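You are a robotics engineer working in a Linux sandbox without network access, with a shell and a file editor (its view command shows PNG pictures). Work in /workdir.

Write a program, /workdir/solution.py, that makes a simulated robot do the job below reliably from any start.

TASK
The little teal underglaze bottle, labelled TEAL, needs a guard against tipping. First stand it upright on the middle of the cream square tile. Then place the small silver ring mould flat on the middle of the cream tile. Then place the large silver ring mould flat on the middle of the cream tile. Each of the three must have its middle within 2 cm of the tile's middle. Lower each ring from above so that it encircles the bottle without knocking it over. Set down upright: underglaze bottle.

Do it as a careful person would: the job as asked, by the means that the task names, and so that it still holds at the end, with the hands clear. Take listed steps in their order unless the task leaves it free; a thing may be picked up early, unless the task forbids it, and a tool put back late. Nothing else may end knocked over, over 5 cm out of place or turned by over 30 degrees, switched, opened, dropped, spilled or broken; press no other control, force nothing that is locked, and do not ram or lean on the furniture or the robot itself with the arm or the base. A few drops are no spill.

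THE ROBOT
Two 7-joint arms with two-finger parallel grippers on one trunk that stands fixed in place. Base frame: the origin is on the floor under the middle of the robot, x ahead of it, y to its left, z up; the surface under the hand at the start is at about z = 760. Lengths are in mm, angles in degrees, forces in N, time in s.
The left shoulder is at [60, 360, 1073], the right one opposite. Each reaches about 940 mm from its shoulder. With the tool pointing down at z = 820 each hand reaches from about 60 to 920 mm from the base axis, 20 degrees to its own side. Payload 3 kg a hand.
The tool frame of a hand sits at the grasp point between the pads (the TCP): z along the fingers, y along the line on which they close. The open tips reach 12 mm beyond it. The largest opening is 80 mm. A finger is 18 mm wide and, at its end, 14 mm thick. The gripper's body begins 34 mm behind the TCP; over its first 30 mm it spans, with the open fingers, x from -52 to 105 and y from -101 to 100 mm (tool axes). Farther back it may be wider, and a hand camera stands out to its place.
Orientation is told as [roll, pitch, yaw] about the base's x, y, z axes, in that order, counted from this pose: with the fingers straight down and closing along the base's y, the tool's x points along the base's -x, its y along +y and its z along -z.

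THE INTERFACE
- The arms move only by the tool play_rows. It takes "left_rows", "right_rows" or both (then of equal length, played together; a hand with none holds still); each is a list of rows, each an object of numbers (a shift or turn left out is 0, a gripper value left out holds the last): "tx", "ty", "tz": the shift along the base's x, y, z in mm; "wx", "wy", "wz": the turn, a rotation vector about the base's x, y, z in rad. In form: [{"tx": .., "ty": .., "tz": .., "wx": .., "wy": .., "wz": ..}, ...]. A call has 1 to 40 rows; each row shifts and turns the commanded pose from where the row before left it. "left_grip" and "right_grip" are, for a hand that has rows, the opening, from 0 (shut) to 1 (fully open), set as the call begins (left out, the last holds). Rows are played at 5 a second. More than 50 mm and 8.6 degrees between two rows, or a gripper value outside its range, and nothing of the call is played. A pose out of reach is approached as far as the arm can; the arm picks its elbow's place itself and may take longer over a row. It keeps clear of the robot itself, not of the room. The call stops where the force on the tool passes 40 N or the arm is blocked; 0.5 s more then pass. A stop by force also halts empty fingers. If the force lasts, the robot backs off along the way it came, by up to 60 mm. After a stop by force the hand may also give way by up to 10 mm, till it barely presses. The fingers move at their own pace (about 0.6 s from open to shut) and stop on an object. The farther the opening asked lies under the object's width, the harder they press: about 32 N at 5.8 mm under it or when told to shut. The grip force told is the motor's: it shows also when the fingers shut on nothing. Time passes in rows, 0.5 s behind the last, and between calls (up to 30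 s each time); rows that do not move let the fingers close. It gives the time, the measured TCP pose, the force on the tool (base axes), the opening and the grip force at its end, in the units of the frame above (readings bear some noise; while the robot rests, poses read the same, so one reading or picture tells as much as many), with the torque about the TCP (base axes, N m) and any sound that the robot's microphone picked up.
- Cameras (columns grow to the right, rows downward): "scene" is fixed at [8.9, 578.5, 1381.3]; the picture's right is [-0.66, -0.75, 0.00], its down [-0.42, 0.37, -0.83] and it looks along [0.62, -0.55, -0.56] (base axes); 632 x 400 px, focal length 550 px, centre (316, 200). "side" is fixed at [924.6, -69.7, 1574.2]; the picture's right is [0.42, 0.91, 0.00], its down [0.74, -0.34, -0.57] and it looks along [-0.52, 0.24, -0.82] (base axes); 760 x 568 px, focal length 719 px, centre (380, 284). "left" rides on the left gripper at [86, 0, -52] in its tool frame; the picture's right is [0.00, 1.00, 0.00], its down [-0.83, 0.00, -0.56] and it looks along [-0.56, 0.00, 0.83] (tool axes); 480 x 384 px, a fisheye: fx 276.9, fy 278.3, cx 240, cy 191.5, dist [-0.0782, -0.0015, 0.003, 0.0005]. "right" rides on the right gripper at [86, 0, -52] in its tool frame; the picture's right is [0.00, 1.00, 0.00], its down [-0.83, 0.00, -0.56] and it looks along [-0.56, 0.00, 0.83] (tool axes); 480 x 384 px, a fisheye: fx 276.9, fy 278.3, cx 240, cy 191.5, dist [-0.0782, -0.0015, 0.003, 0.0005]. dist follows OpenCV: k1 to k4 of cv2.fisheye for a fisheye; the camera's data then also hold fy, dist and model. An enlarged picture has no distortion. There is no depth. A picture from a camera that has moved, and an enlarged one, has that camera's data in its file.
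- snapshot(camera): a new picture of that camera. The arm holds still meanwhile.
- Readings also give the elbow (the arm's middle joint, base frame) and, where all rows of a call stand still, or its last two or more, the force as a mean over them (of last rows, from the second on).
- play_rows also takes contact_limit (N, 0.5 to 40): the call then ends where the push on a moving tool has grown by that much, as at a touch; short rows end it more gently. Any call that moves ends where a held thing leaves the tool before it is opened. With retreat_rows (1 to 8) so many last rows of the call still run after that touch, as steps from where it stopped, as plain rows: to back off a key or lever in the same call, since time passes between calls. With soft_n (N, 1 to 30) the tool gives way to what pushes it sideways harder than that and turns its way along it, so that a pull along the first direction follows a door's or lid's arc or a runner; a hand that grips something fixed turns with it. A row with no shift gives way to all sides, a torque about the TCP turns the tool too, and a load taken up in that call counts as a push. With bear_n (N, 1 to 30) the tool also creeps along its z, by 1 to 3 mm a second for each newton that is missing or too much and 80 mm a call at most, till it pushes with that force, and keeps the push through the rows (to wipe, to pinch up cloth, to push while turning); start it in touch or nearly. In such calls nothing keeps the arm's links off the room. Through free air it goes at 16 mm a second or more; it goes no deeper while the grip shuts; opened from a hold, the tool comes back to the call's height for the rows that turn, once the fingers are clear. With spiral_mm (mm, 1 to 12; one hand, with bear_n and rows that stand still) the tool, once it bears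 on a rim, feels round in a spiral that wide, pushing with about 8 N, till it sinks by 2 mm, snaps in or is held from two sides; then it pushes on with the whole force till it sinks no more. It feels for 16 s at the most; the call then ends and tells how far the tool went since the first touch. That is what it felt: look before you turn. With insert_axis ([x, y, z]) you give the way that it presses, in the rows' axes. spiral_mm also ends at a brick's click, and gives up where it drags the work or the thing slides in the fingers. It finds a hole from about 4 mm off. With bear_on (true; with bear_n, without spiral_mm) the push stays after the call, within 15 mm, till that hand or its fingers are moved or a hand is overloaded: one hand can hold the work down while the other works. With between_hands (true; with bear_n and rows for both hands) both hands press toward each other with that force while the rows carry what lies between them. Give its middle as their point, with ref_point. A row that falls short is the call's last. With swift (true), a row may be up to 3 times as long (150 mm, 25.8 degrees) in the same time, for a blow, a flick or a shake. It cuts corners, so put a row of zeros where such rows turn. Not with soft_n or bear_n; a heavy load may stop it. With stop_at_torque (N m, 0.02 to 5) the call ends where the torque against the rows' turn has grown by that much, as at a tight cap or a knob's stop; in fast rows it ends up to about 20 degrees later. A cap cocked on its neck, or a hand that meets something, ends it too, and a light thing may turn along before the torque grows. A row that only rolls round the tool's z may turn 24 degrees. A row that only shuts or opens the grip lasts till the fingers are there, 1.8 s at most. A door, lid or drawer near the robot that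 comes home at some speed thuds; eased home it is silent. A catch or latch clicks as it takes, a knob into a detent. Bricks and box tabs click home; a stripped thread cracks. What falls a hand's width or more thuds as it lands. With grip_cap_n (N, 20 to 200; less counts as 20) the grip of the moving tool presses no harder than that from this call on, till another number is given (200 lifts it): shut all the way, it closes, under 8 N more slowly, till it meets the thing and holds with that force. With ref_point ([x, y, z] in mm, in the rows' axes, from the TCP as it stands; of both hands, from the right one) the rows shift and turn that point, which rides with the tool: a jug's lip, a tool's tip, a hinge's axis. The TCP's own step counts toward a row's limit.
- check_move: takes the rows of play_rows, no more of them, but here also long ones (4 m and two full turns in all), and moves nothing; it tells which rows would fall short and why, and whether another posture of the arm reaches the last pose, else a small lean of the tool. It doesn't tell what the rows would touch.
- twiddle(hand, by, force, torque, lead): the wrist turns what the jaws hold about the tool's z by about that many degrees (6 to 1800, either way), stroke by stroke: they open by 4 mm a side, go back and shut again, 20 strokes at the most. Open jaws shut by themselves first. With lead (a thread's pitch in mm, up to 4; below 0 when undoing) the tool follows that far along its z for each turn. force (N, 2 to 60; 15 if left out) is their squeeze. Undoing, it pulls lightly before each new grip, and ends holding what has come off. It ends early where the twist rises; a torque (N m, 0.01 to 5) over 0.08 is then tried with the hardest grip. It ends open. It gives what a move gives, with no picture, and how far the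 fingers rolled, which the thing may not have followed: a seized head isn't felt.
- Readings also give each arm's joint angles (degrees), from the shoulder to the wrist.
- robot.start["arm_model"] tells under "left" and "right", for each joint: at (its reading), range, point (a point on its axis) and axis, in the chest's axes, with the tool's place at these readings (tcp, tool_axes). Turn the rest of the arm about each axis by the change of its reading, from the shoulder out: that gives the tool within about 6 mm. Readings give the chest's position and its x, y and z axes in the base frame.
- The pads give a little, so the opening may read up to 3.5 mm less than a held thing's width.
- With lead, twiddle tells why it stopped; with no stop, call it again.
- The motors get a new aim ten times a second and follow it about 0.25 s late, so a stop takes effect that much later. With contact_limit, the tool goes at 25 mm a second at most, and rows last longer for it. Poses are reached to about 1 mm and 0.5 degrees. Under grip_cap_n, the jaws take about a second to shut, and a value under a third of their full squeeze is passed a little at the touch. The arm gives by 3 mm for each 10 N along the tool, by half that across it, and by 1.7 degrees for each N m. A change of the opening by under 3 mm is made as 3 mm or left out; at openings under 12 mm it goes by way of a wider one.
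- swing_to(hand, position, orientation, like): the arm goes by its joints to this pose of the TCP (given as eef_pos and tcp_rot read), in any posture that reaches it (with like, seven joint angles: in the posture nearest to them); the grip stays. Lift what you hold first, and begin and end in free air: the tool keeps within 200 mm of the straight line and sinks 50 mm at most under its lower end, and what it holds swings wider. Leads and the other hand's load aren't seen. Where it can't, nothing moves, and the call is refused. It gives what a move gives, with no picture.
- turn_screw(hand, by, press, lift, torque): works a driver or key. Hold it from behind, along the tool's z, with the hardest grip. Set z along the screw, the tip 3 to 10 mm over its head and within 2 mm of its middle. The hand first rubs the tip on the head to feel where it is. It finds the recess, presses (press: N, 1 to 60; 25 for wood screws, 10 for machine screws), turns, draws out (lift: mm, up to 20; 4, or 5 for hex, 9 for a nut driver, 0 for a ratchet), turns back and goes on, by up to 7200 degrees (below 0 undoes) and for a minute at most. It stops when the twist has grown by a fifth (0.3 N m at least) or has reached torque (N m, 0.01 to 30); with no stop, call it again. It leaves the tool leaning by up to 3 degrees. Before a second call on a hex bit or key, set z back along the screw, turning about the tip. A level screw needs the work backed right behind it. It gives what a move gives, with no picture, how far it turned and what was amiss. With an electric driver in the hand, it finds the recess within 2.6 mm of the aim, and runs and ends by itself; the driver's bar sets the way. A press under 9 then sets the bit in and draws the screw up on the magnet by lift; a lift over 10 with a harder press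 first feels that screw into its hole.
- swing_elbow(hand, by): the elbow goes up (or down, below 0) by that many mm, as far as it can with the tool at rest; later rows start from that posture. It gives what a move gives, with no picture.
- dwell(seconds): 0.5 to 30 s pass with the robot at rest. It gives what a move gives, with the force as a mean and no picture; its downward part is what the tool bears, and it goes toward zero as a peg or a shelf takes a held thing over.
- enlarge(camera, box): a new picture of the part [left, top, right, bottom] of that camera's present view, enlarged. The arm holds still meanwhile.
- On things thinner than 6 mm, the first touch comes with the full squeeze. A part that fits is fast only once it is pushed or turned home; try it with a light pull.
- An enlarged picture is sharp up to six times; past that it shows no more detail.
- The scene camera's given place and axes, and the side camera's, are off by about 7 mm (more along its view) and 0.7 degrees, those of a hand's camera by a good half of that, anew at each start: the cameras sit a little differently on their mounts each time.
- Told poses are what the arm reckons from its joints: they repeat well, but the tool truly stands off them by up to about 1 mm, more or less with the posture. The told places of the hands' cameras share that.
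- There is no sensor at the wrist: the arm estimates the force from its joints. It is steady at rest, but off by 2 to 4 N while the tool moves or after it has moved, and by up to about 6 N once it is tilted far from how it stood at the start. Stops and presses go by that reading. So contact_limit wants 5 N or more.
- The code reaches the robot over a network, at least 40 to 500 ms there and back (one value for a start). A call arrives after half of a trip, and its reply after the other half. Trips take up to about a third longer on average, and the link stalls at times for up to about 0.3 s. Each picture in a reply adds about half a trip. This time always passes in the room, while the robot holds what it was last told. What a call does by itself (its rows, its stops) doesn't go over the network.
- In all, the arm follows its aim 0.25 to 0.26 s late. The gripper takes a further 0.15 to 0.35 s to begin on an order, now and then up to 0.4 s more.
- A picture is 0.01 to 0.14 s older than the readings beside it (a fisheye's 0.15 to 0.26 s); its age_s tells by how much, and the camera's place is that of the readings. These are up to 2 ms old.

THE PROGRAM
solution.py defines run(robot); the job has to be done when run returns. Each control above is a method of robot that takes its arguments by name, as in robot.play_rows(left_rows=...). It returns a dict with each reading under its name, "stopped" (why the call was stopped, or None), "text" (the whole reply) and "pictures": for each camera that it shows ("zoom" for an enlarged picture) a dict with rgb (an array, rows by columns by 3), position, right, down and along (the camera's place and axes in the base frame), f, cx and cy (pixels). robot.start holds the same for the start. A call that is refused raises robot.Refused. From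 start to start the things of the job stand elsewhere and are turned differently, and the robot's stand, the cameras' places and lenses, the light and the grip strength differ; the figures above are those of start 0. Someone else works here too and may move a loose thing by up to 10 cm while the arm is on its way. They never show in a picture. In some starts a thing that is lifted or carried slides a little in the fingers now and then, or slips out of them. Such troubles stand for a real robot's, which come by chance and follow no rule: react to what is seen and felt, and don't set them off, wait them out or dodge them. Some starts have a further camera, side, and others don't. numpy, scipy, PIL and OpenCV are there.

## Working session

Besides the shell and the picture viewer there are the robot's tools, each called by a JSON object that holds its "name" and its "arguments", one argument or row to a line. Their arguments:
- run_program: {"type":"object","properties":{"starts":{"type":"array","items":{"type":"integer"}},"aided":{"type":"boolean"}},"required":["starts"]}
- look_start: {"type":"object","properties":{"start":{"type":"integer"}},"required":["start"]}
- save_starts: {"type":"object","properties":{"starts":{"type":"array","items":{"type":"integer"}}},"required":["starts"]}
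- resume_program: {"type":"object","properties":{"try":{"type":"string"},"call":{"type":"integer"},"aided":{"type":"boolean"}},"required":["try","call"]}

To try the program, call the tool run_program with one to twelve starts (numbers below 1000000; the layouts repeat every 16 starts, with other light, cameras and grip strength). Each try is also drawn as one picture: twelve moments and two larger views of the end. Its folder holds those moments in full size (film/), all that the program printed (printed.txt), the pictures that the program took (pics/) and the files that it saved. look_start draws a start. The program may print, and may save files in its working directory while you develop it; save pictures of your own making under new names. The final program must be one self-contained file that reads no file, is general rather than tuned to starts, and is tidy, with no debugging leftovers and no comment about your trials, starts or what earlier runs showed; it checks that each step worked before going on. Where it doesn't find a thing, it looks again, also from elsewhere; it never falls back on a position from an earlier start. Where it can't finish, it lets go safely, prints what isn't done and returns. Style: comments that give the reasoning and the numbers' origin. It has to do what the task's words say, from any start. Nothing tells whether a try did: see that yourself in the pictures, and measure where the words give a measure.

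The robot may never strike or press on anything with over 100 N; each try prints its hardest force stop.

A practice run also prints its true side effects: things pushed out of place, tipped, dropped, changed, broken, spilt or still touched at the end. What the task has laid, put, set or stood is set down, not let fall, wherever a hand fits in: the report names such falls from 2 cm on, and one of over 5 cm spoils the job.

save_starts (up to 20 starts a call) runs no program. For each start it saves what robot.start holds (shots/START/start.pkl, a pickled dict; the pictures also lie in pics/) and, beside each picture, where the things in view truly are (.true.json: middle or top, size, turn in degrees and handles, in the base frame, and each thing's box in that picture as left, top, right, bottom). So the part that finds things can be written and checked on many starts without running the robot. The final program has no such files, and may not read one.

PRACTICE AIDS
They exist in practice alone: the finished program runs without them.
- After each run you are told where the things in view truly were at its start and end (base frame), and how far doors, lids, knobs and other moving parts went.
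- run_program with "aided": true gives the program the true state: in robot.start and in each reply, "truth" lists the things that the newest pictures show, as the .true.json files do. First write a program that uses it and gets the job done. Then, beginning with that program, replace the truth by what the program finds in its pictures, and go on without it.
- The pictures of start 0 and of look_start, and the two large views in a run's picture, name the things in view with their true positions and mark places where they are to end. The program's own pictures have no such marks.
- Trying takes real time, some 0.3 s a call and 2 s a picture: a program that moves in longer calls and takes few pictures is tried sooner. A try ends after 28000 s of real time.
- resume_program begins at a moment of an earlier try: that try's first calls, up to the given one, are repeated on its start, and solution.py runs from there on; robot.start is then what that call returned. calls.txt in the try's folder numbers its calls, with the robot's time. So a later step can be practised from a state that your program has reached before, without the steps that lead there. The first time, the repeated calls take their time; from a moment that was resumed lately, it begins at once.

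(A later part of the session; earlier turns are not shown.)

```bash
cd /workdir; ls; wc -l src/*; cat mk.sh; cat src/00_head.py src/10_vision.py
```

```text
__pycache__
aided.py
base.py
dev.py
ev.py
exp.py
final.py
kin.py
mk.sh
padcal.py
pics
runs
short.py
shots
solution.py
src
start0
t1.py
t10.py
t2.py
t3.py
t4.py
t5.py
t6.py
t7.py
t8.py
t9.py
util.py
viz
   35 src/00_head.py
  436 src/10_vision.py
   86 src/20_bench.py
  232 src/30_arm.py
  395 src/40_job.py
 1184 total
#!/bin/sh
cd /workdir; cat src/*.py > final.py
if [ "$1" = final ]; then cp final.py solution.py; else cat final.py dev.py > solution.py; fi
python3 -m py_compile solution.py && wc -l final.py
"""Stand the teal bottle on the cream tile, then lower both ring moulds round it.

The bottle is 79 mm tall, but the palm lies only 46 mm behind the finger tips: a
hand that points down would meet the cap before a ring is down. So the hand
leans by 55 degrees with its camera uppermost. The palm then passes beside the
cap, and the camera looks straight down on whatever lies between the fingers.

The program works in rounds: look, do the first step that is still open, look
again. A thing that was moved, slid or slipped out is just another open step.

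Lengths are in mm and angles in degrees, in the base frame unless said otherwise.
"""

from dataclasses import dataclass
from functools import cached_property

import cv2
import numpy as np
from scipy import ndimage
from scipy.spatial.transform import Rotation

# ------------------------------------------------------------------ the things

BOTTLE, SMALL, LARGE, TILE = "teal bottle", "small ring", "large ring", "tile"
TABLE_Z = 760.0
UP = np.array([0.0, 0.0, 1.0])

# Measured sizes. The tile's "radius" is half its side.
RADIUS = {BOTTLE: 17.5, SMALL: 26.0, LARGE: 36.0, TILE: 45.0}
HEIGHT = {BOTTLE: 79.0, SMALL: 32.0, LARGE: 32.0, TILE: 9.0}
RING_WALL = 2.0
CAP_RADIUS, CAP_FOOT, CAP_RIM = 15.0, 59.0, 77.5  # the rim lies under a small chamfer
BAND = (38.0, 54.0)  # heights of the plain teal band between label and shoulder
TILE_Z = TABLE_Z + HEIGHT[TILE]


def unit(v):
    return v / np.linalg.norm(v, axis=-1, keepdims=True)


def flat(angle):
    """The level unit vector, or vectors, at this bearing."""
    a = np.radians(angle)
    return np.stack([np.cos(a), np.sin(a), 0 * a], -1)


def bearing(v):
    return float(np.degrees(np.arctan2(v[1], v[0])))


def apart(a, b):
    """Level distance between two points."""
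    return float(np.hypot(a[0] - b[0], a[1] - b[1]))


@dataclass
class Thing:
    """A thing's pose: the middle of its foot, and its axes (the third points to its top).

    `edge` and `colour` tell how well the pose matched a picture, 1 at best.
    """

    kind: str
    foot: np.ndarray
    axes: np.ndarray
    edge: float = 0.0
    colour: float = 0.0

    @property
    def score(self):
        return self.edge + 0.3 * self.colour

    def own(self, points):
        """These points in the thing's own frame."""
        return (points - self.foot) @ self.axes

    def at(self, height):
        return self.foot + height * self.axes[:, 2]

    @property
    def middle(self):
        return self.at(HEIGHT[self.kind] / 2)

    @property
    def rims(self):
        """Points round its foot and round its top."""
        own = [RADIUS[self.kind] * flat(np.arange(0, 360, 15.0)) + height * UP
               for height in (0, HEIGHT[self.kind])]
        return self.foot + np.vstack(own) @ self.axes.T

    @property
    def tilt(self):
        return float(np.degrees(np.arccos(np.clip(self.axes[2, 2], -1, 1))))

    def moved(self, shift, turn=np.eye(3), pivot=None):
        """The same thing turned by a rotation matrix about a pivot or its middle, and shifted."""
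        pivot = self.middle if pivot is None else pivot
        return Thing(self.kind, pivot + shift + turn @ (self.foot - pivot), turn @ self.axes)


def standing(kind, place, z, yaw=0.0):
    return Thing(kind, np.array([place[0], place[1], z], float),
                 np.column_stack([flat(yaw), flat(yaw + 90), UP]))


# -------------------------------------------------------------------- pictures

# How far down a hand camera's picture its own hand begins, as down over along.
FINGER_SLOPE, PALM_SLOPE = 0.28, 0.85


def ramp(x, low, high):
    return np.clip((x - low) / (high - low), 0, 1)


def sample(image, pixels):
    """The image at these pixels (an array of rows of column, row pairs); 0 outside it."""
    return cv2.remap(image, np.ascontiguousarray(pixels, np.float32), None, cv2.INTER_LINEAR)


def edge_field(rgb, blur=1.1):
    """Edges as (cos, sin) of twice their direction, about 1 long on an edge's crest.

    Polished metal is now brighter, now darker than what lies beside it, so only
    an edge's direction counts. Grain has no one direction and averages out.
    """
    smooth = cv2.GaussianBlur(np.log(rgb + 0.15), (0, 0), blur)
    gx, gy = (cv2.Sobel(smooth, cv2.CV_32F, *d, scale=1 / 8) for d in ((1, 0), (0, 1)))
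    xx, yy, xy = (gx * gx).mean(2), (gy * gy).mean(2), (gx * gy).mean(2)
    size = np.sqrt(xx + yy) + 1e-6
    floor = 0.002 + 1.5 * min(np.median(size), 0.005)
    weight = 1 / (size * (cv2.dilate(size, np.ones((3, 3))) + floor))
    return np.dstack([(xx - yy) * weight, 2 * xy * weight]).astype(np.float32)


class View:
    """A picture with its camera. `mount` is a hand camera's measured shift and roll."""

    def __init__(self, picture, mount=None):
        self.picture = picture
        self.axes = np.array([picture[k] for k in ("right", "down", "along")], float)
        self.position = np.array(picture["position"], float)
        if mount is not None:
            shift, roll = mount
            self.position = self.position + shift @ self.axes
            self.axes = roll @ self.axes
        self.focal = np.array([picture["f"], picture.get("fy", picture["f"])])
        self.centre = np.array([picture["cx"], picture["cy"]])
        self.size = np.array(picture["rgb"].shape[1::-1])

    def project(self, points):
        c = (points - self.position) @ self.axes.T
        if self.picture.get("model") == "fisheye":
            r = np.hypot(c[..., 0], c[..., 1]) + 1e-9
            t = np.arctan2(r, c[..., 2])
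            scale = t * np.polyval([*self.picture["dist"][::-1], 1], t * t) / r
        else:
            scale = 1 / np.maximum(c[..., 2], 1.0)
        return self.centre + self.focal * c[..., :2] * scale[..., None]

    def shows(self, points, lowest=PALM_SLOPE):
        """Which points lie in the picture, and less far down it than the slope `lowest`."""
        pixels = self.project(points)
        inside = np.all((pixels > 2) & (pixels < self.size - 3), -1)
        if self.picture.get("model") == "fisheye":  # its corners are black
            inside &= np.linalg.norm(pixels - self.centre, axis=-1) < 0.55 * self.size[0]
        return inside & ((points - self.position) @ (self.axes[1] - lowest * self.axes[2]) < 0)

    @cached_property
    def rgb(self):
        """Colours over the white bench's, which takes out exposure and colour cast."""
        rgb = self.picture["rgb"].astype(np.float32)
        level = rgb.min(2)
        low, high = np.percentile(level, [70, 92])
        return rgb / np.maximum(np.median(rgb[(level >= low) & (level <= high)], 0), 30)

    @cached_property
    def edges(self):
        return edge_field(self.rgb)

    @cached_property
    def soft_edges(self):
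        return 2 * cv2.GaussianBlur(self.edges, (0, 0), 2.5)

    @cached_property
    def tints(self):
        """For each kind of thing, how well each pixel has its colour, from 0 to 1."""
        r, g, b = cv2.split(cv2.GaussianBlur(self.rgb, (0, 0), 0.8) + 0.02)
        light = (r + g + b) / 3
        # Teal has little red, and blue close to green: that leaves out green and navy.
        teal = (ramp(1 - r / g, 0.15, 0.35) * ramp(b / g, 0.62, 0.72)
                * ramp(b / g, 1.2, 1.08) * ramp(g, 0.1, 0.2))
        # Cream has 5 to 25 % less blue than the bench; wood lacks far more.
        warm = ((r + g) / 2 - b) / light
        cream = ramp(warm, 0.025, 0.06) * ramp(warm, 0.42, 0.32) * ramp(light, 0.45, 0.6)
        # Steel is grey, and darker than the bench.
        colour = (np.maximum(np.maximum(r, g), b) - np.minimum(np.minimum(r, g), b)) / light
        steel = ramp(light, 0.95, 0.8) * ramp(colour, 0.45, 0.25)
        return {BOTTLE: teal, TILE: cream, SMALL: steel, LARGE: steel}

    @cached_property
    def bare(self):
        """1 on the bare bench: patches that are light, grey, smooth and not tiny."""
        rgb = cv2.GaussianBlur(self.rgb, (0, 0), 1.2) + 0.02
        light = rgb.mean(2)
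        slope = np.hypot(*np.gradient(np.log(light)))
        # Pale clay and paper are 4 % or more warmer than the marble.
        grey = (np.ptp(rgb, axis=2) < 0.08 * light) & (rgb[..., 0] - rgb[..., 2] < 0.025 * light)
        plain = grey & (light > 0.72) & (slope < 0.04)
        labels, _ = ndimage.label(ndimage.binary_opening(plain, np.ones((3, 3))))
        return ((labels > 0) & (np.bincount(labels.ravel())[labels] > 200)).astype(np.float32)


def level_grid(low, high, z, step):
    """Points of a level plane from corner low to corner high, indexed [x, y]."""
    x, y = np.meshgrid(np.arange(low[0], high[0], step), np.arange(low[1], high[1], step),
                       indexing="ij")
    return np.dstack([x, y, np.full_like(x, z, dtype=float)])


# ---------------------------------------------------------- fitting the things

def circle(radius, height, count=48):
    """Points of a circle round a thing's axis, and the tangents there."""
    angles = np.arange(count) * 360 / count
    return radius * flat(angles) + height * UP, flat(angles + 90)


def sides(radius, heights, eye):
    """The two lines along which a cylinder's side ends, seen from the eye."""
    distance = np.hypot(eye[0], eye[1])
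    if distance < 1.3 * radius:
        return np.empty((0, 3)), np.empty((0, 3))
    half = np.degrees(np.arccos(radius / distance))
    points = np.array([radius * flat(bearing(eye) + s * half) + h * UP
                       for s in (-1, 1) for h in heights])
    return points, np.tile(UP, (len(points), 1))


def passes(points, eye, radius, height):
    """Whether the line of sight to each point runs through this disc round the axis."""
    part = (height - points[:, 2]) / (eye[2] - points[:, 2] + 1e-9)
    crossing = points + part[:, None] * (eye - points)
    return (part > 0) & (part < 1) & (np.hypot(crossing[:, 0], crossing[:, 1]) < radius)


def facing(points, eye):
    return np.sum(points[:, :2] * (eye - points)[:, :2], 1) > 0


def kept(edge, keep):
    return edge[0][keep], edge[1][keep]


def ring_looks(kind, eye):
    radius, height = RADIUS[kind], HEIGHT[kind]
    bore = radius - RING_WALL
    near, far = (height, 0.0) if eye[2] > height / 2 else (0.0, height)
    far_in, far_out = circle(bore, far), circle(radius, far)
    edges = [circle(radius, near), circle(bore, near),
             kept(far_in, passes(far_in[0], eye, bore, near)),
             kept(far_out, facing(far_out[0], eye)),
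             sides(radius, np.linspace(4, height - 4, 4), eye)]
    inner, outer = circle(bore, height / 2)[0], circle(radius, height / 2)[0]
    wall = np.vstack([inner[passes(inner, eye, bore, near)], outer[facing(outer, eye)]])
    return edges, wall, np.empty((0, 3))


def bottle_looks(kind, eye):
    radius = RADIUS[kind]

    def in_sight(points):
        return ~passes(points, eye, CAP_RADIUS + 0.5, CAP_RIM)

    cap_foot, foot = circle(CAP_RADIUS, CAP_FOOT), circle(radius - 0.5, 1.0)
    shoulder = circle(radius, BAND[1])
    body = sides(radius, np.linspace(4, BAND[1], 10), eye)
    edges = [circle(CAP_RADIUS, CAP_RIM), kept(cap_foot, facing(cap_foot[0], eye)),
             kept(foot, facing(foot[0], eye)), kept(body, in_sight(body[0])),
             kept(shoulder, ~facing(shoulder[0], eye) & in_sight(shoulder[0])
                  & ~passes(shoulder[0], eye, CAP_RADIUS, CAP_FOOT + 8)),
             sides(CAP_RADIUS, np.linspace(CAP_FOOT + 3, CAP_RIM - 1, 4), eye)]
    band = np.vstack([circle(radius - 0.5, h, 24)[0] for h in np.linspace(*BAND, 3)])
    cap = circle(CAP_RADIUS, CAP_FOOT + 3, 24)[0]
    beside = sides(radius + 3, np.linspace(4, BAND[1], 6), eye)[0]
    return edges, band[facing(band, eye)], np.vstack([cap[facing(cap, eye)], beside])


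def tile_looks(kind, eye):
    half, top = RADIUS[kind], HEIGHT[kind] * UP
    out = np.repeat(flat(np.arange(4) * 90.0), 16, 0)
    along = np.cross(UP, out)
    rim = half * out + np.tile(np.linspace(-half + 4, half - 4, 16), 4)[:, None] * along + top
    return [(rim, along)], rim - 5 * out, rim + 8 * out


# Each gives, in the thing's own frame and as seen from the eye: its edges, points
# that have its colour, and points that must not have it.
LOOKS = {BOTTLE: bottle_looks, SMALL: ring_looks, LARGE: ring_looks, TILE: tile_looks}


class Outline:
    """How a thing should look in a view, and how well nearby poses match the view."""

    def __init__(self, view, thing, bottle=None, lowest=PALM_SLOPE):
        self.view, self.thing = view, thing

        def placed(points):
            points = points @ thing.axes.T + thing.foot
            seen = view.shows(points, lowest)
            if bottle is not None:  # the bottle hides what lies behind it
                eye, behind = (bottle.own(p) for p in (view.position, points))
                for height in np.linspace(8, HEIGHT[BOTTLE], 8):
                    seen &= ~passes(behind, eye, RADIUS[BOTTLE], height)
            return points[seen], seen

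        edges, inside, outside = LOOKS[thing.kind](thing.kind, thing.own(view.position))
        points, tangents = (np.vstack(part) for part in zip(*edges))
        self.points, seen = placed(points)
        self.inside, self.outside = placed(inside)[0], placed(outside)[0]
        self.share = seen.mean()
        ahead = self.points + tangents[seen] @ thing.axes.T
        along = unit(view.project(ahead) - view.project(self.points))
        self.direction = np.column_stack([along[:, 1] ** 2 - along[:, 0] ** 2,
                                          -2 * along[:, 0] * along[:, 1]])

    def match(self, shifts, turns, edges):
        """For each shift and turn: the match of the edges and of the colour, 1 at best."""
        def under(image, points):
            middle = self.thing.middle
            moved = (points - middle) @ turns.transpose(0, 2, 1) + (middle + shifts)[:, None]
            return sample(image, self.view.project(moved))

        tint = self.view.tints[self.thing.kind]
        colour = np.zeros(len(shifts))
        for points, sign in ((self.inside, 1), (self.outside, -1)):
            if len(points):
                colour += sign * under(tint, points).mean(1)
        return (under(edges, self.points) * self.direction).sum(2).mean(1), colour


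def fit(view, thing, shift, turn=(0, 0, 0), **hidden):
    """The pose near `thing` that matches the view best.

    `shift` and `turn` tell how far off the pose may be along and about each base axis.
    Random tries close in on the best: first on blurred edges, which draw from afar.
    """
    random = np.random.default_rng(0)
    colour_weight = {BOTTLE: 0.5, TILE: 0.3}.get(thing.kind, 0.0)
    spread = np.array([*shift, *turn], float)
    for edges, share in ((view.soft_edges, 1.0), (view.edges, 0.5), (view.edges, 0.25)):
        outline = Outline(view, thing, **hidden)
        if outline.share < 0.2:
            return Thing(thing.kind, thing.foot, thing.axes)
        best, root = np.zeros(6), np.diag(spread * share)
        for _ in range(8):
            tries = np.vstack([best, best + random.normal(size=(200, 6)) @ root])
            turns = Rotation.from_rotvec(tries[:, 3:], degrees=True).as_matrix()
            edge, colour = outline.match(tries[:, :3], turns, edges)
            order = np.argsort(-(edge + colour_weight * colour))[:24]
            root = np.linalg.qr(np.vstack([0.55 * root, 0.17 * (tries[order] - best)]), mode="r")
            first = order[0]
            best = tries[first]
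        thing = thing.moved(best[:3], turns[first])
    return Thing(thing.kind, thing.foot, thing.axes, float(edge[first]), float(colour[first]))


def likelihood(view, kind, grid, step):
    """How much each point of a level grid looks like the middle of a standing thing.

    Laid onto the level of the thing's top, a rim is a true circle and the tile a
    true square. There is one layer for each tenth degree of the tile's turn.
    """
    radius, pixels = RADIUS[kind], view.project(grid)
    tint = sample(view.tints[kind], pixels)
    x, y = np.mgrid[-40:41, -40:41] * step
    if kind == BOTTLE:
        return cv2.GaussianBlur(tint, (0, 0), 10 / step)[None]
    if kind == TILE:
        layers = []
        for c, s, _ in flat(np.arange(0, 90, 10)):
            far = np.maximum(abs(c * x + s * y), abs(c * y - s * x))
            inner, outer = abs(far - radius + 6) < 5, abs(far - radius - 8) < 7
            layers.append(cv2.filter2D(tint, -1, inner / inner.sum() - outer / outer.sum()))
        return np.array(layers)
    edges = edge_field(sample(view.rgb, pixels), 0.6)
    rim = np.exp(-0.5 * ((np.hypot(x, y) - radius + RING_WALL / 2) / 1.5) ** 2)
    twice = 2 * np.arctan2(x, y)
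    return sum(cv2.filter2D(edges[..., i], -1, rim * part / rim.sum())
               for i, part in enumerate((np.cos(twice), np.sin(twice))))[None]


def support(tile, points):
    """The height of what lies under these points: the tile or the bench."""
    if tile is None:
        return np.full(points.shape[:-1], TABLE_Z)
    on_tile = np.abs((points - tile.foot) @ tile.axes[:, :2]).max(-1) < RADIUS[TILE]
    return np.where(on_tile, TILE_Z, TABLE_Z)


def guesses(views, kind, low, high, tile=None, count=4, step=2.0):
    """The likeliest poses, over all views, of a thing that stands between these corners."""
    grid = level_grid(np.subtract(low, 60), np.add(high, 60), TABLE_Z, step)
    grid[..., 2] = support(tile, grid)
    tops = grid + (np.mean(BAND) if kind == BOTTLE else HEIGHT[kind]) * UP
    total, weight = 0.0, 0.5
    for view in views:
        shown = view.shows(tops, 0.4)
        # The views may disagree by 4 mm or so.
        total = total + shown * ndimage.maximum_filter(likelihood(view, kind, tops, step), (1, 4, 4))
        weight = weight + shown
    total = total * np.all((grid[..., :2] > low) & (grid[..., :2] < high), -1) / weight
    score = cv2.GaussianBlur(total.max(0), (0, 0), 1.5)
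    peaks = np.argwhere((score == ndimage.maximum_filter(score, 15)) & (score > 0.05))
    return [standing(kind, grid[i, j], grid[i, j, 2], 10.0 * np.argmax(total[:, i, j]))
            for i, j in sorted(peaks, key=lambda p: -score[tuple(p)])[:count]]


def fit_leaning(view, thing, shift, **hidden):
    """Like fit, but the thing may also lean, where that matches clearly better."""
    plain = fit(view, thing, shift, **hidden)
    leaning = fit(view, plain, (1, 1, 2), (4, 4, 0), **hidden)
    return leaning if leaning.edge > plain.edge + 0.05 else plain


def locate(views, kind, low, high, tile=None, known=(), bottle=None):
    """Poses of a thing that several views agree on, the best first."""
    found = []
    for guess in [*known, *guesses(views, kind, low, high, tile)]:
        slack = 8 if kind == BOTTLE else 4
        fits = [fit(view, guess, (slack, slack, 0), (0, 0, 5 * (kind == TILE)), bottle=bottle)
                for view in views if view.shows(guess.middle, FINGER_SLOPE)]
        fits = sorted(fits, key=lambda thing: -thing.score)[:3]
        if fits:
            found.append(Thing(kind, np.median([thing.foot for thing in fits], 0), fits[0].axes,
                               *np.mean([(thing.edge, thing.colour) for thing in fits], 0)))
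    return sorted(found, key=lambda thing: -thing.score)


# With the jaws open, the dark blob of each pad lies this far outside the opening, and
# the middle between the blobs at this place in the frame of a camera that sits true.
# Both were fitted on rings of known place.
PAD_OUTSIDE, PAD_MIDDLE, PAD_HEIGHT = 2.7, np.array([0.0, 39.0, 89.4]), 23.0


def camera_mount(view, light, opening):
    """A hand camera's shift and roll on its mount, from where it sees the pads; or None."""
    blobs = []
    for side in (-1, 1):
        expected = PAD_MIDDLE + [side * (opening / 2 + PAD_OUTSIDE), 0, 0]
        pixel = view.centre + view.focal * expected[:2] / expected[2]
        corner = np.maximum(pixel - 0.22 * view.focal, 0).astype(int)
        right, bottom = (pixel + 0.22 * view.focal).astype(int)
        window = light[corner[1]:bottom, corner[0]:right]
        dark, bright = np.percentile(window, [10, 65])
        mask = (window < dark + 0.4 * (bright - dark)).astype(np.uint8)
        for operation in (cv2.MORPH_CLOSE, cv2.MORPH_OPEN):
            mask = cv2.morphologyEx(mask, operation, np.ones((5, 5)))
        count, _, stats, middles = cv2.connectedComponentsWithStats(mask)
        if count < 2:
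            return None
        pad = 1 + np.argmax(stats[1:, cv2.CC_STAT_AREA])
        blobs.append([*((middles[pad] + corner - view.centre) / view.focal),
                      stats[pad, cv2.CC_STAT_HEIGHT] / view.focal[1]])
    blobs = np.array(blobs)
    across = blobs[1, :2] - blobs[0, :2]
    depth = (opening + 2 * PAD_OUTSIDE) / np.linalg.norm(across)
    if np.any(abs(blobs[:, 2] * depth - PAD_HEIGHT) > 1.5):  # something dark lay behind a pad
        return None
    roll = Rotation.from_euler("z", bearing(across), degrees=True).as_matrix()
    return PAD_MIDDLE - roll.T @ (np.array([*blobs[:, :2].mean(0), 1.0]) * depth), roll
```

```bash
cd /workdir; cat src/20_bench.py src/30_arm.py
```

```text
# ----------------------------------------------------------- room on the bench

BENCH_LOW, BENCH_HIGH = np.array([350.0, -750.0]), np.array([1050.0, 750.0])
CELL = 5.0
CELLS = level_grid(BENCH_LOW, BENCH_HIGH, TABLE_Z, CELL)


def read(chart, points):
    """What a chart of the bench's cells holds under these points."""
    index = np.rint((points[..., :2] - BENCH_LOW) / CELL).astype(int)
    index = np.clip(index, 0, np.subtract(chart.shape, 1))
    return chart[index[..., 0], index[..., 1]]


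def widened(chart, margin):
    size = 2 * round(margin / CELL) + 1
    return cv2.dilate(chart, cv2.getStructuringElement(cv2.MORPH_ELLIPSE, (size, size)))


def footprint(thing, margin=0.0):
    """The cells that a thing covers."""
    if thing.kind == TILE:
        return np.abs(thing.own(CELLS)[..., :2]).max(-1) < RADIUS[TILE] + margin
    axis = [thing.at(height) for height in np.linspace(0, HEIGHT[thing.kind], 5)]
    distances = [np.linalg.norm((CELLS - point)[..., :2], axis=-1) for point in axis]
    return np.min(distances, 0) < RADIUS[thing.kind] + margin


class Bench:
    """Where the bench is, and how high its clutter may stand, from several views.

    Space is free wherever some view sees bare bench through it. Clutter is taken
    to rise from the bench until it meets free space, so heights err on the tall side.
    """

    def __init__(self, views):
        def free(points):
            return np.any([view.shows(points, FINGER_SLOPE)
                           & (sample(view.bare, view.project(points)) > 0.5) for view in views], 0)

        bare = free(CELLS)
        labels, _ = ndimage.label(bare)
        largest = np.argwhere(labels == 1 + np.argmax(np.bincount(labels.ravel(), minlength=2)[1:]))
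        top = np.zeros(bare.shape, np.uint8)
        if len(largest):
            cv2.fillConvexPoly(top, cv2.convexHull(largest[:, ::-1].astype(np.int32)), 1)
        self.from_edge = CELL * ndimage.distance_transform_edt(top)
        self.clutter = np.zeros(bare.shape)
        filled = ndimage.binary_opening(~bare & (self.from_edge > 2 * CELL), np.ones((2, 2)))
        for height in range(4, 200, 4):
            if filled.any():
                self.clutter[filled] = height
                filled[filled] = ~free(CELLS[None, filled] + height * UP)[0]

    def forget(self, thing):
        """Take a known thing, with its shadow, out of the clutter."""
        self.clutter[footprint(thing, 14)] = 0

    def heights(self, things):
        """The chart of how high the clutter and these things reach."""
        chart = TABLE_Z + self.clutter
        for thing in things:
            chart = np.maximum(chart, footprint(thing) * thing.rims[:, 2].max())
        return chart


class Room:
    """How much room a hand has among the things of a chart of heights."""

    # Side margins, and what it weighs to come that near to something.
    WEIGHTS = {5: 10.0, 10: 3.0, 20: 1.0, 35: 0.4}

    def __init__(self, heights):
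        self.charts = {margin: widened(heights, margin) for margin in self.WEIGHTS}

    def crowding(self, points):
        """0 where the points stand clear; from about 10 on they may touch something."""
        return sum(weight * np.sqrt(np.clip(read(self.charts[margin], points) + margin / 5
                                            - points[:, 2], 0, 20).sum() / 20)
                   for margin, weight in self.WEIGHTS.items())

    def lift(self, points):
        """How far the points have to rise to pass 18 mm over all that lies near."""
        return float(np.max(read(self.charts[20], points) + 18 - points[:, 2]))


# -------------------------------------------------------------------- the arms

WORK_LEAN, SURVEY_LEAN = 55.0, 40.0
OPEN = 80.0
LEVEL_TOOL = np.diag([-1.0, 1.0, -1.0])  # the tool's axes at roll = pitch = yaw = 0
HIGH_Z = 1080.0  # the hand then passes over a wine bottle, 300 mm tall

# Places are given for the left arm; the right one mirrors them. At REST a hand
# is out of the other arm's way.
REST, SWING_PLACE = (520, 430), (520, 260)

# The leaning hand is twisted outward (+1) or inward (-1) from the line of its arm,
# for in that line the wrist would flip. Each way is a posture of its own, named
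# here by rough joint angles.
POSTURES = {1: [20, -20, 0, 150, -60, 30, -100], -1: [20, -20, 0, 150, 90, 35, 60]}


class Setback(Exception):
    """A step did not go as planned, and has to begin anew with a look."""


def tool_axes(heading, lean):
    """The tool's axes with the fingers leaning from straight down toward the heading."""
    ahead, (c, s, _) = flat(heading), flat(lean)
    return np.column_stack([c * ahead + s * UP, flat(heading - 90), s * ahead - c * UP])


def hand_points():
    """Points on the open hand and the wrist, in the tool's frame."""
    fingers = [(x, side * (OPEN / 2 + y), z) for x in (-9, 9) for side in (-1, 1)
               for y in (0, 8, 16) for z in (12, 0, -12, -24)]
    palm = [(x, y, z) for x, z in ((20, -34), (-20, -34), (-24, -55), (-28, -78), (-32, -105))
            for y in np.linspace(-102, 102, 16)]
    boxes = [(x, y, z) for x, z in ((-52, -46), (-52, -60), (-52, -73), (-52, -86),
                                    (50, -34), (80, -34), (105, -50)) for y in (-18, 0, 18)]
    wrist = [(*(50 * flat(angle)[:2]), z) for angle in range(90, 271, 30)
             for z in range(-105, -300, -25)]
    return np.array(fingers + palm + boxes + wrist, float)


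HAND = hand_points()
# In the outward posture the forearm's end hangs beside the wrist. From the arm's
# model, at long reach: ahead of the TCP, outward of it and above it.
FOREARM = np.array([(ahead, out + offset, up) for offset in (-40, -20, 0, 20, 40)
                    for ahead, out, up in ((-170, 157, 70), (-205, 143, 20), (-240, 135, 20))])


class Arm:
    """One arm. Its pose is a place, a heading and a lean; the jaws always close level."""

    def __init__(self, robot, name):
        self.robot, self.name = robot, name
        self.side = 1 if name == "left" else -1
        self.shoulder = np.array([60.0, 360.0 * self.side])
        self.reply = robot.start
        self.posture = None
        self.load = None  # the thing in the jaws, in the tool's frame
        self.heading = 180.0 * self.side
        self.aim_here()
        self.mount = None
        self.lens = robot.start["pictures"][name]
        camera = View(self.lens)
        self.camera_place = (camera.position - self.position) @ self.axes
        self.camera_axes = camera.axes @ self.axes

    @property
    def position(self):
        return np.array(self.reply[self.name + "_eef_pos"], float)

    @property
    def axes(self):
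        turn = Rotation.from_euler("xyz", self.reply[self.name + "_tcp_rot"], degrees=True)
        return turn.as_matrix() @ LEVEL_TOOL

    @property
    def width(self):
        return self.reply[self.name + "_gripper_width"]

    @property
    def holding(self):
        """Whether the jaws stand at the load's width; the pads give by up to 3.5 mm."""
        if self.load is None:
            return False
        radius = RADIUS[self.load.kind]
        least = CAP_RADIUS if self.load.kind == BOTTLE else radius
        return 2 * least - 6 < self.width < 2 * radius + 2

    def hold(self, thing):
        """Note where this thing lies in the hand."""
        self.load = Thing(thing.kind, (thing.foot - self.position) @ self.axes,
                          self.axes.T @ thing.axes)

    def carried(self, place=None, axes=None):
        """The load in the base frame, with the tool as it stands or at another pose."""
        if place is None:
            place, axes = self.position, self.axes
        return Thing(self.load.kind, place + axes @ self.load.foot, axes @ self.load.axes)

    def body(self, place, heading, lean, posture):
        """Points on the hand, the wrist and the forearm's end at such a pose."""
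        points = HAND @ tool_axes(heading, lean).T
        if posture == 1:
            level = np.array([flat(heading), flat(heading + 90 * self.side), UP])
            points = np.vstack([points, FOREARM @ level])
        return place + points

    def heading_at(self, place, twist):
        """The heading that is twisted outward by so much from the arm's line to a place."""
        return bearing(place[:2] - self.shoulder) + self.side * twist

    def reaches(self, place, twist):
        # The arm's model gives 890 mm at a twist of 20 degrees, 850 at 60 and 770 at 90.
        return 380 < apart(place, self.shoulder) < 860 - 0.02 * (twist - 20) ** 2

    def follow(self, path, step, contact=None):
        """Go through the rows (x, y, z, heading, lean) of path, `step` mm a row at most.

        Returns False where a move with a contact limit was stopped.
        """
        path = np.vstack([[*self.aim, self.heading, self.lean], path])
        legs = np.diff(path, axis=0)
        marks = np.cumsum([0, *(np.maximum(np.linalg.norm(legs[:, :3], axis=1) / step,
                                           np.linalg.norm(legs[:, 3:], axis=1) / 6) + 1e-6)])
        if contact:
            parts = np.linspace(0, 1, int(marks[-1]) + 2)
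        else:  # ease in and out, so that nothing is jerked
            parts = (1 - np.cos(np.linspace(0, np.pi, int(marks[-1] * np.pi / 2) + 2))) / 2
        poses = np.column_stack([np.interp(parts[1:] * marks[-1], marks, c) for c in path.T])
        limit = {"contact_limit": contact} if contact else {}
        for first in range(0, len(poses), 40):
            rows = [self.row_to(pose) for pose in poses[first:first + 40]]
            self.reply = self.robot.play_rows(**{self.name + "_rows": rows}, **limit)
            stopped = self.reply["stopped"]
            if stopped or np.linalg.norm(self.position - self.aim) > 8:
                self.aim_here()
                if stopped and contact:
                    return False
                raise Setback(f"the {self.name} arm stopped: {stopped or 'out of reach'}")
        return True

    def row_to(self, pose):
        """The row that leads on to this pose. Rows count from the last aim, not the reading."""
        place, axes = pose[:3], tool_axes(*pose[3:])
        turn = Rotation.from_matrix(axes @ self.aim_axes.T).as_rotvec()
        row = dict(zip(("tx", "ty", "tz", "wx", "wy", "wz"), map(float, [*place - self.aim, *turn])))
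        self.aim, self.aim_axes, (self.heading, self.lean) = place, axes, pose[3:]
        return row

    def aim_here(self):
        """After a stop, the aim is where the tool came to rest."""
        self.aim, self.aim_axes = self.position, self.axes
        self.heading += (bearing(self.aim_axes[:, 1]) + 90 - self.heading + 180) % 360 - 180
        self.lean = bearing((-self.aim_axes[2, 2], self.aim_axes[2, 0]))

    def shift(self, by, step=15.0, contact=None):
        return self.follow([[*self.aim + by, self.heading, self.lean]], step, contact)

    def high_pose(self, place, posture=1, lean=SURVEY_LEAN):
        place = np.array([place[0], place[1] * self.side, HIGH_Z])
        return np.array([*place, self.heading_at(place, 35 * posture), lean])

    def go_high(self, place, lean=SURVEY_LEAN):
        self.follow([self.high_pose(place, self.posture, lean)], 40)

    def take_posture(self, posture):
        """Swing into the other posture, high up and near the robot."""
        if posture == self.posture:
            return
        if self.posture is None:  # as the job begins, the other hand may be near
            self.shift(max(HIGH_Z - self.aim[2], 0) * UP, 40)
            pose = self.high_pose(REST)
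        else:
            self.go_high(SWING_PLACE, WORK_LEAN)
            pose = self.high_pose(SWING_PLACE, posture, WORK_LEAN)
        turn = Rotation.from_matrix(tool_axes(*pose[3:]) @ LEVEL_TOOL)
        self.reply = self.robot.swing_to(hand=self.name, position=pose[:3].tolist(),
                                         orientation=turn.as_euler("xyz", degrees=True).tolist(),
                                         like=POSTURES[posture])
        self.row_to(pose)
        self.posture = posture
        if np.linalg.norm(self.position - self.aim) > 8:
            self.aim_here()
            self.posture = None
            raise Setback(f"the {self.name} arm stopped in its swing")

    def rest(self):
        self.take_posture(1)
        self.go_high(REST)

    def grip(self, opening):
        self.reply = self.robot.play_rows(**{self.name + "_rows": [{}],
                                             self.name + "_grip": min(opening / OPEN, 1.0)})

    def let_go(self):
        """Open in small steps: a pad that leaves fast drags a light thing along."""
        width = self.width
        for wider in (4, 8, 16):
            if 10 < width < OPEN - wider - 2:
                self.grip(width + wider)
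        self.grip(OPEN)
        self.load = None

    def look(self, point=None, radius=None):
        """A new view from the hand camera: all of it, or the ball round a point enlarged."""
        if point is None:
            return View(self.robot.snapshot(camera=self.name)["pictures"][self.name], self.mount)
        right, down, along = self.camera_axes @ self.axes.T
        camera = View(dict(self.lens, right=right, down=down, along=along,
                           position=self.position + self.axes @ self.camera_place), self.mount)
        half = camera.focal[0] * radius / np.linalg.norm(point - camera.position)
        middle = np.clip(camera.project(point), 0, camera.size)
        box = np.clip([middle - half, middle + half], 0, camera.size).ravel().tolist()
        return View(self.robot.enlarge(camera=self.name, box=box)["pictures"]["zoom"], self.mount)

    def measure_camera(self):
        """The camera sits some mm off its told place: find that from where it sees the pads.

        The pads stay put in the picture while the hand moves, so the brightest of
        a few pictures shows them against bare bench.
        """
        lights = []
        for place in ((640, 150), (690, 240), (650, 330), (740, 150), (600, 250), (740, 400)):
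            self.go_high(place, WORK_LEAN)
            view = self.look(self.position, 68)
            light = view.picture["rgb"].max(2).astype(np.float32)
            lights.append(cv2.GaussianBlur(light, (0, 0), 1))
            if len(lights) >= 3:
                self.mount = camera_mount(view, np.max(lights, 0), self.width)
                if self.mount is not None:
                    return
```

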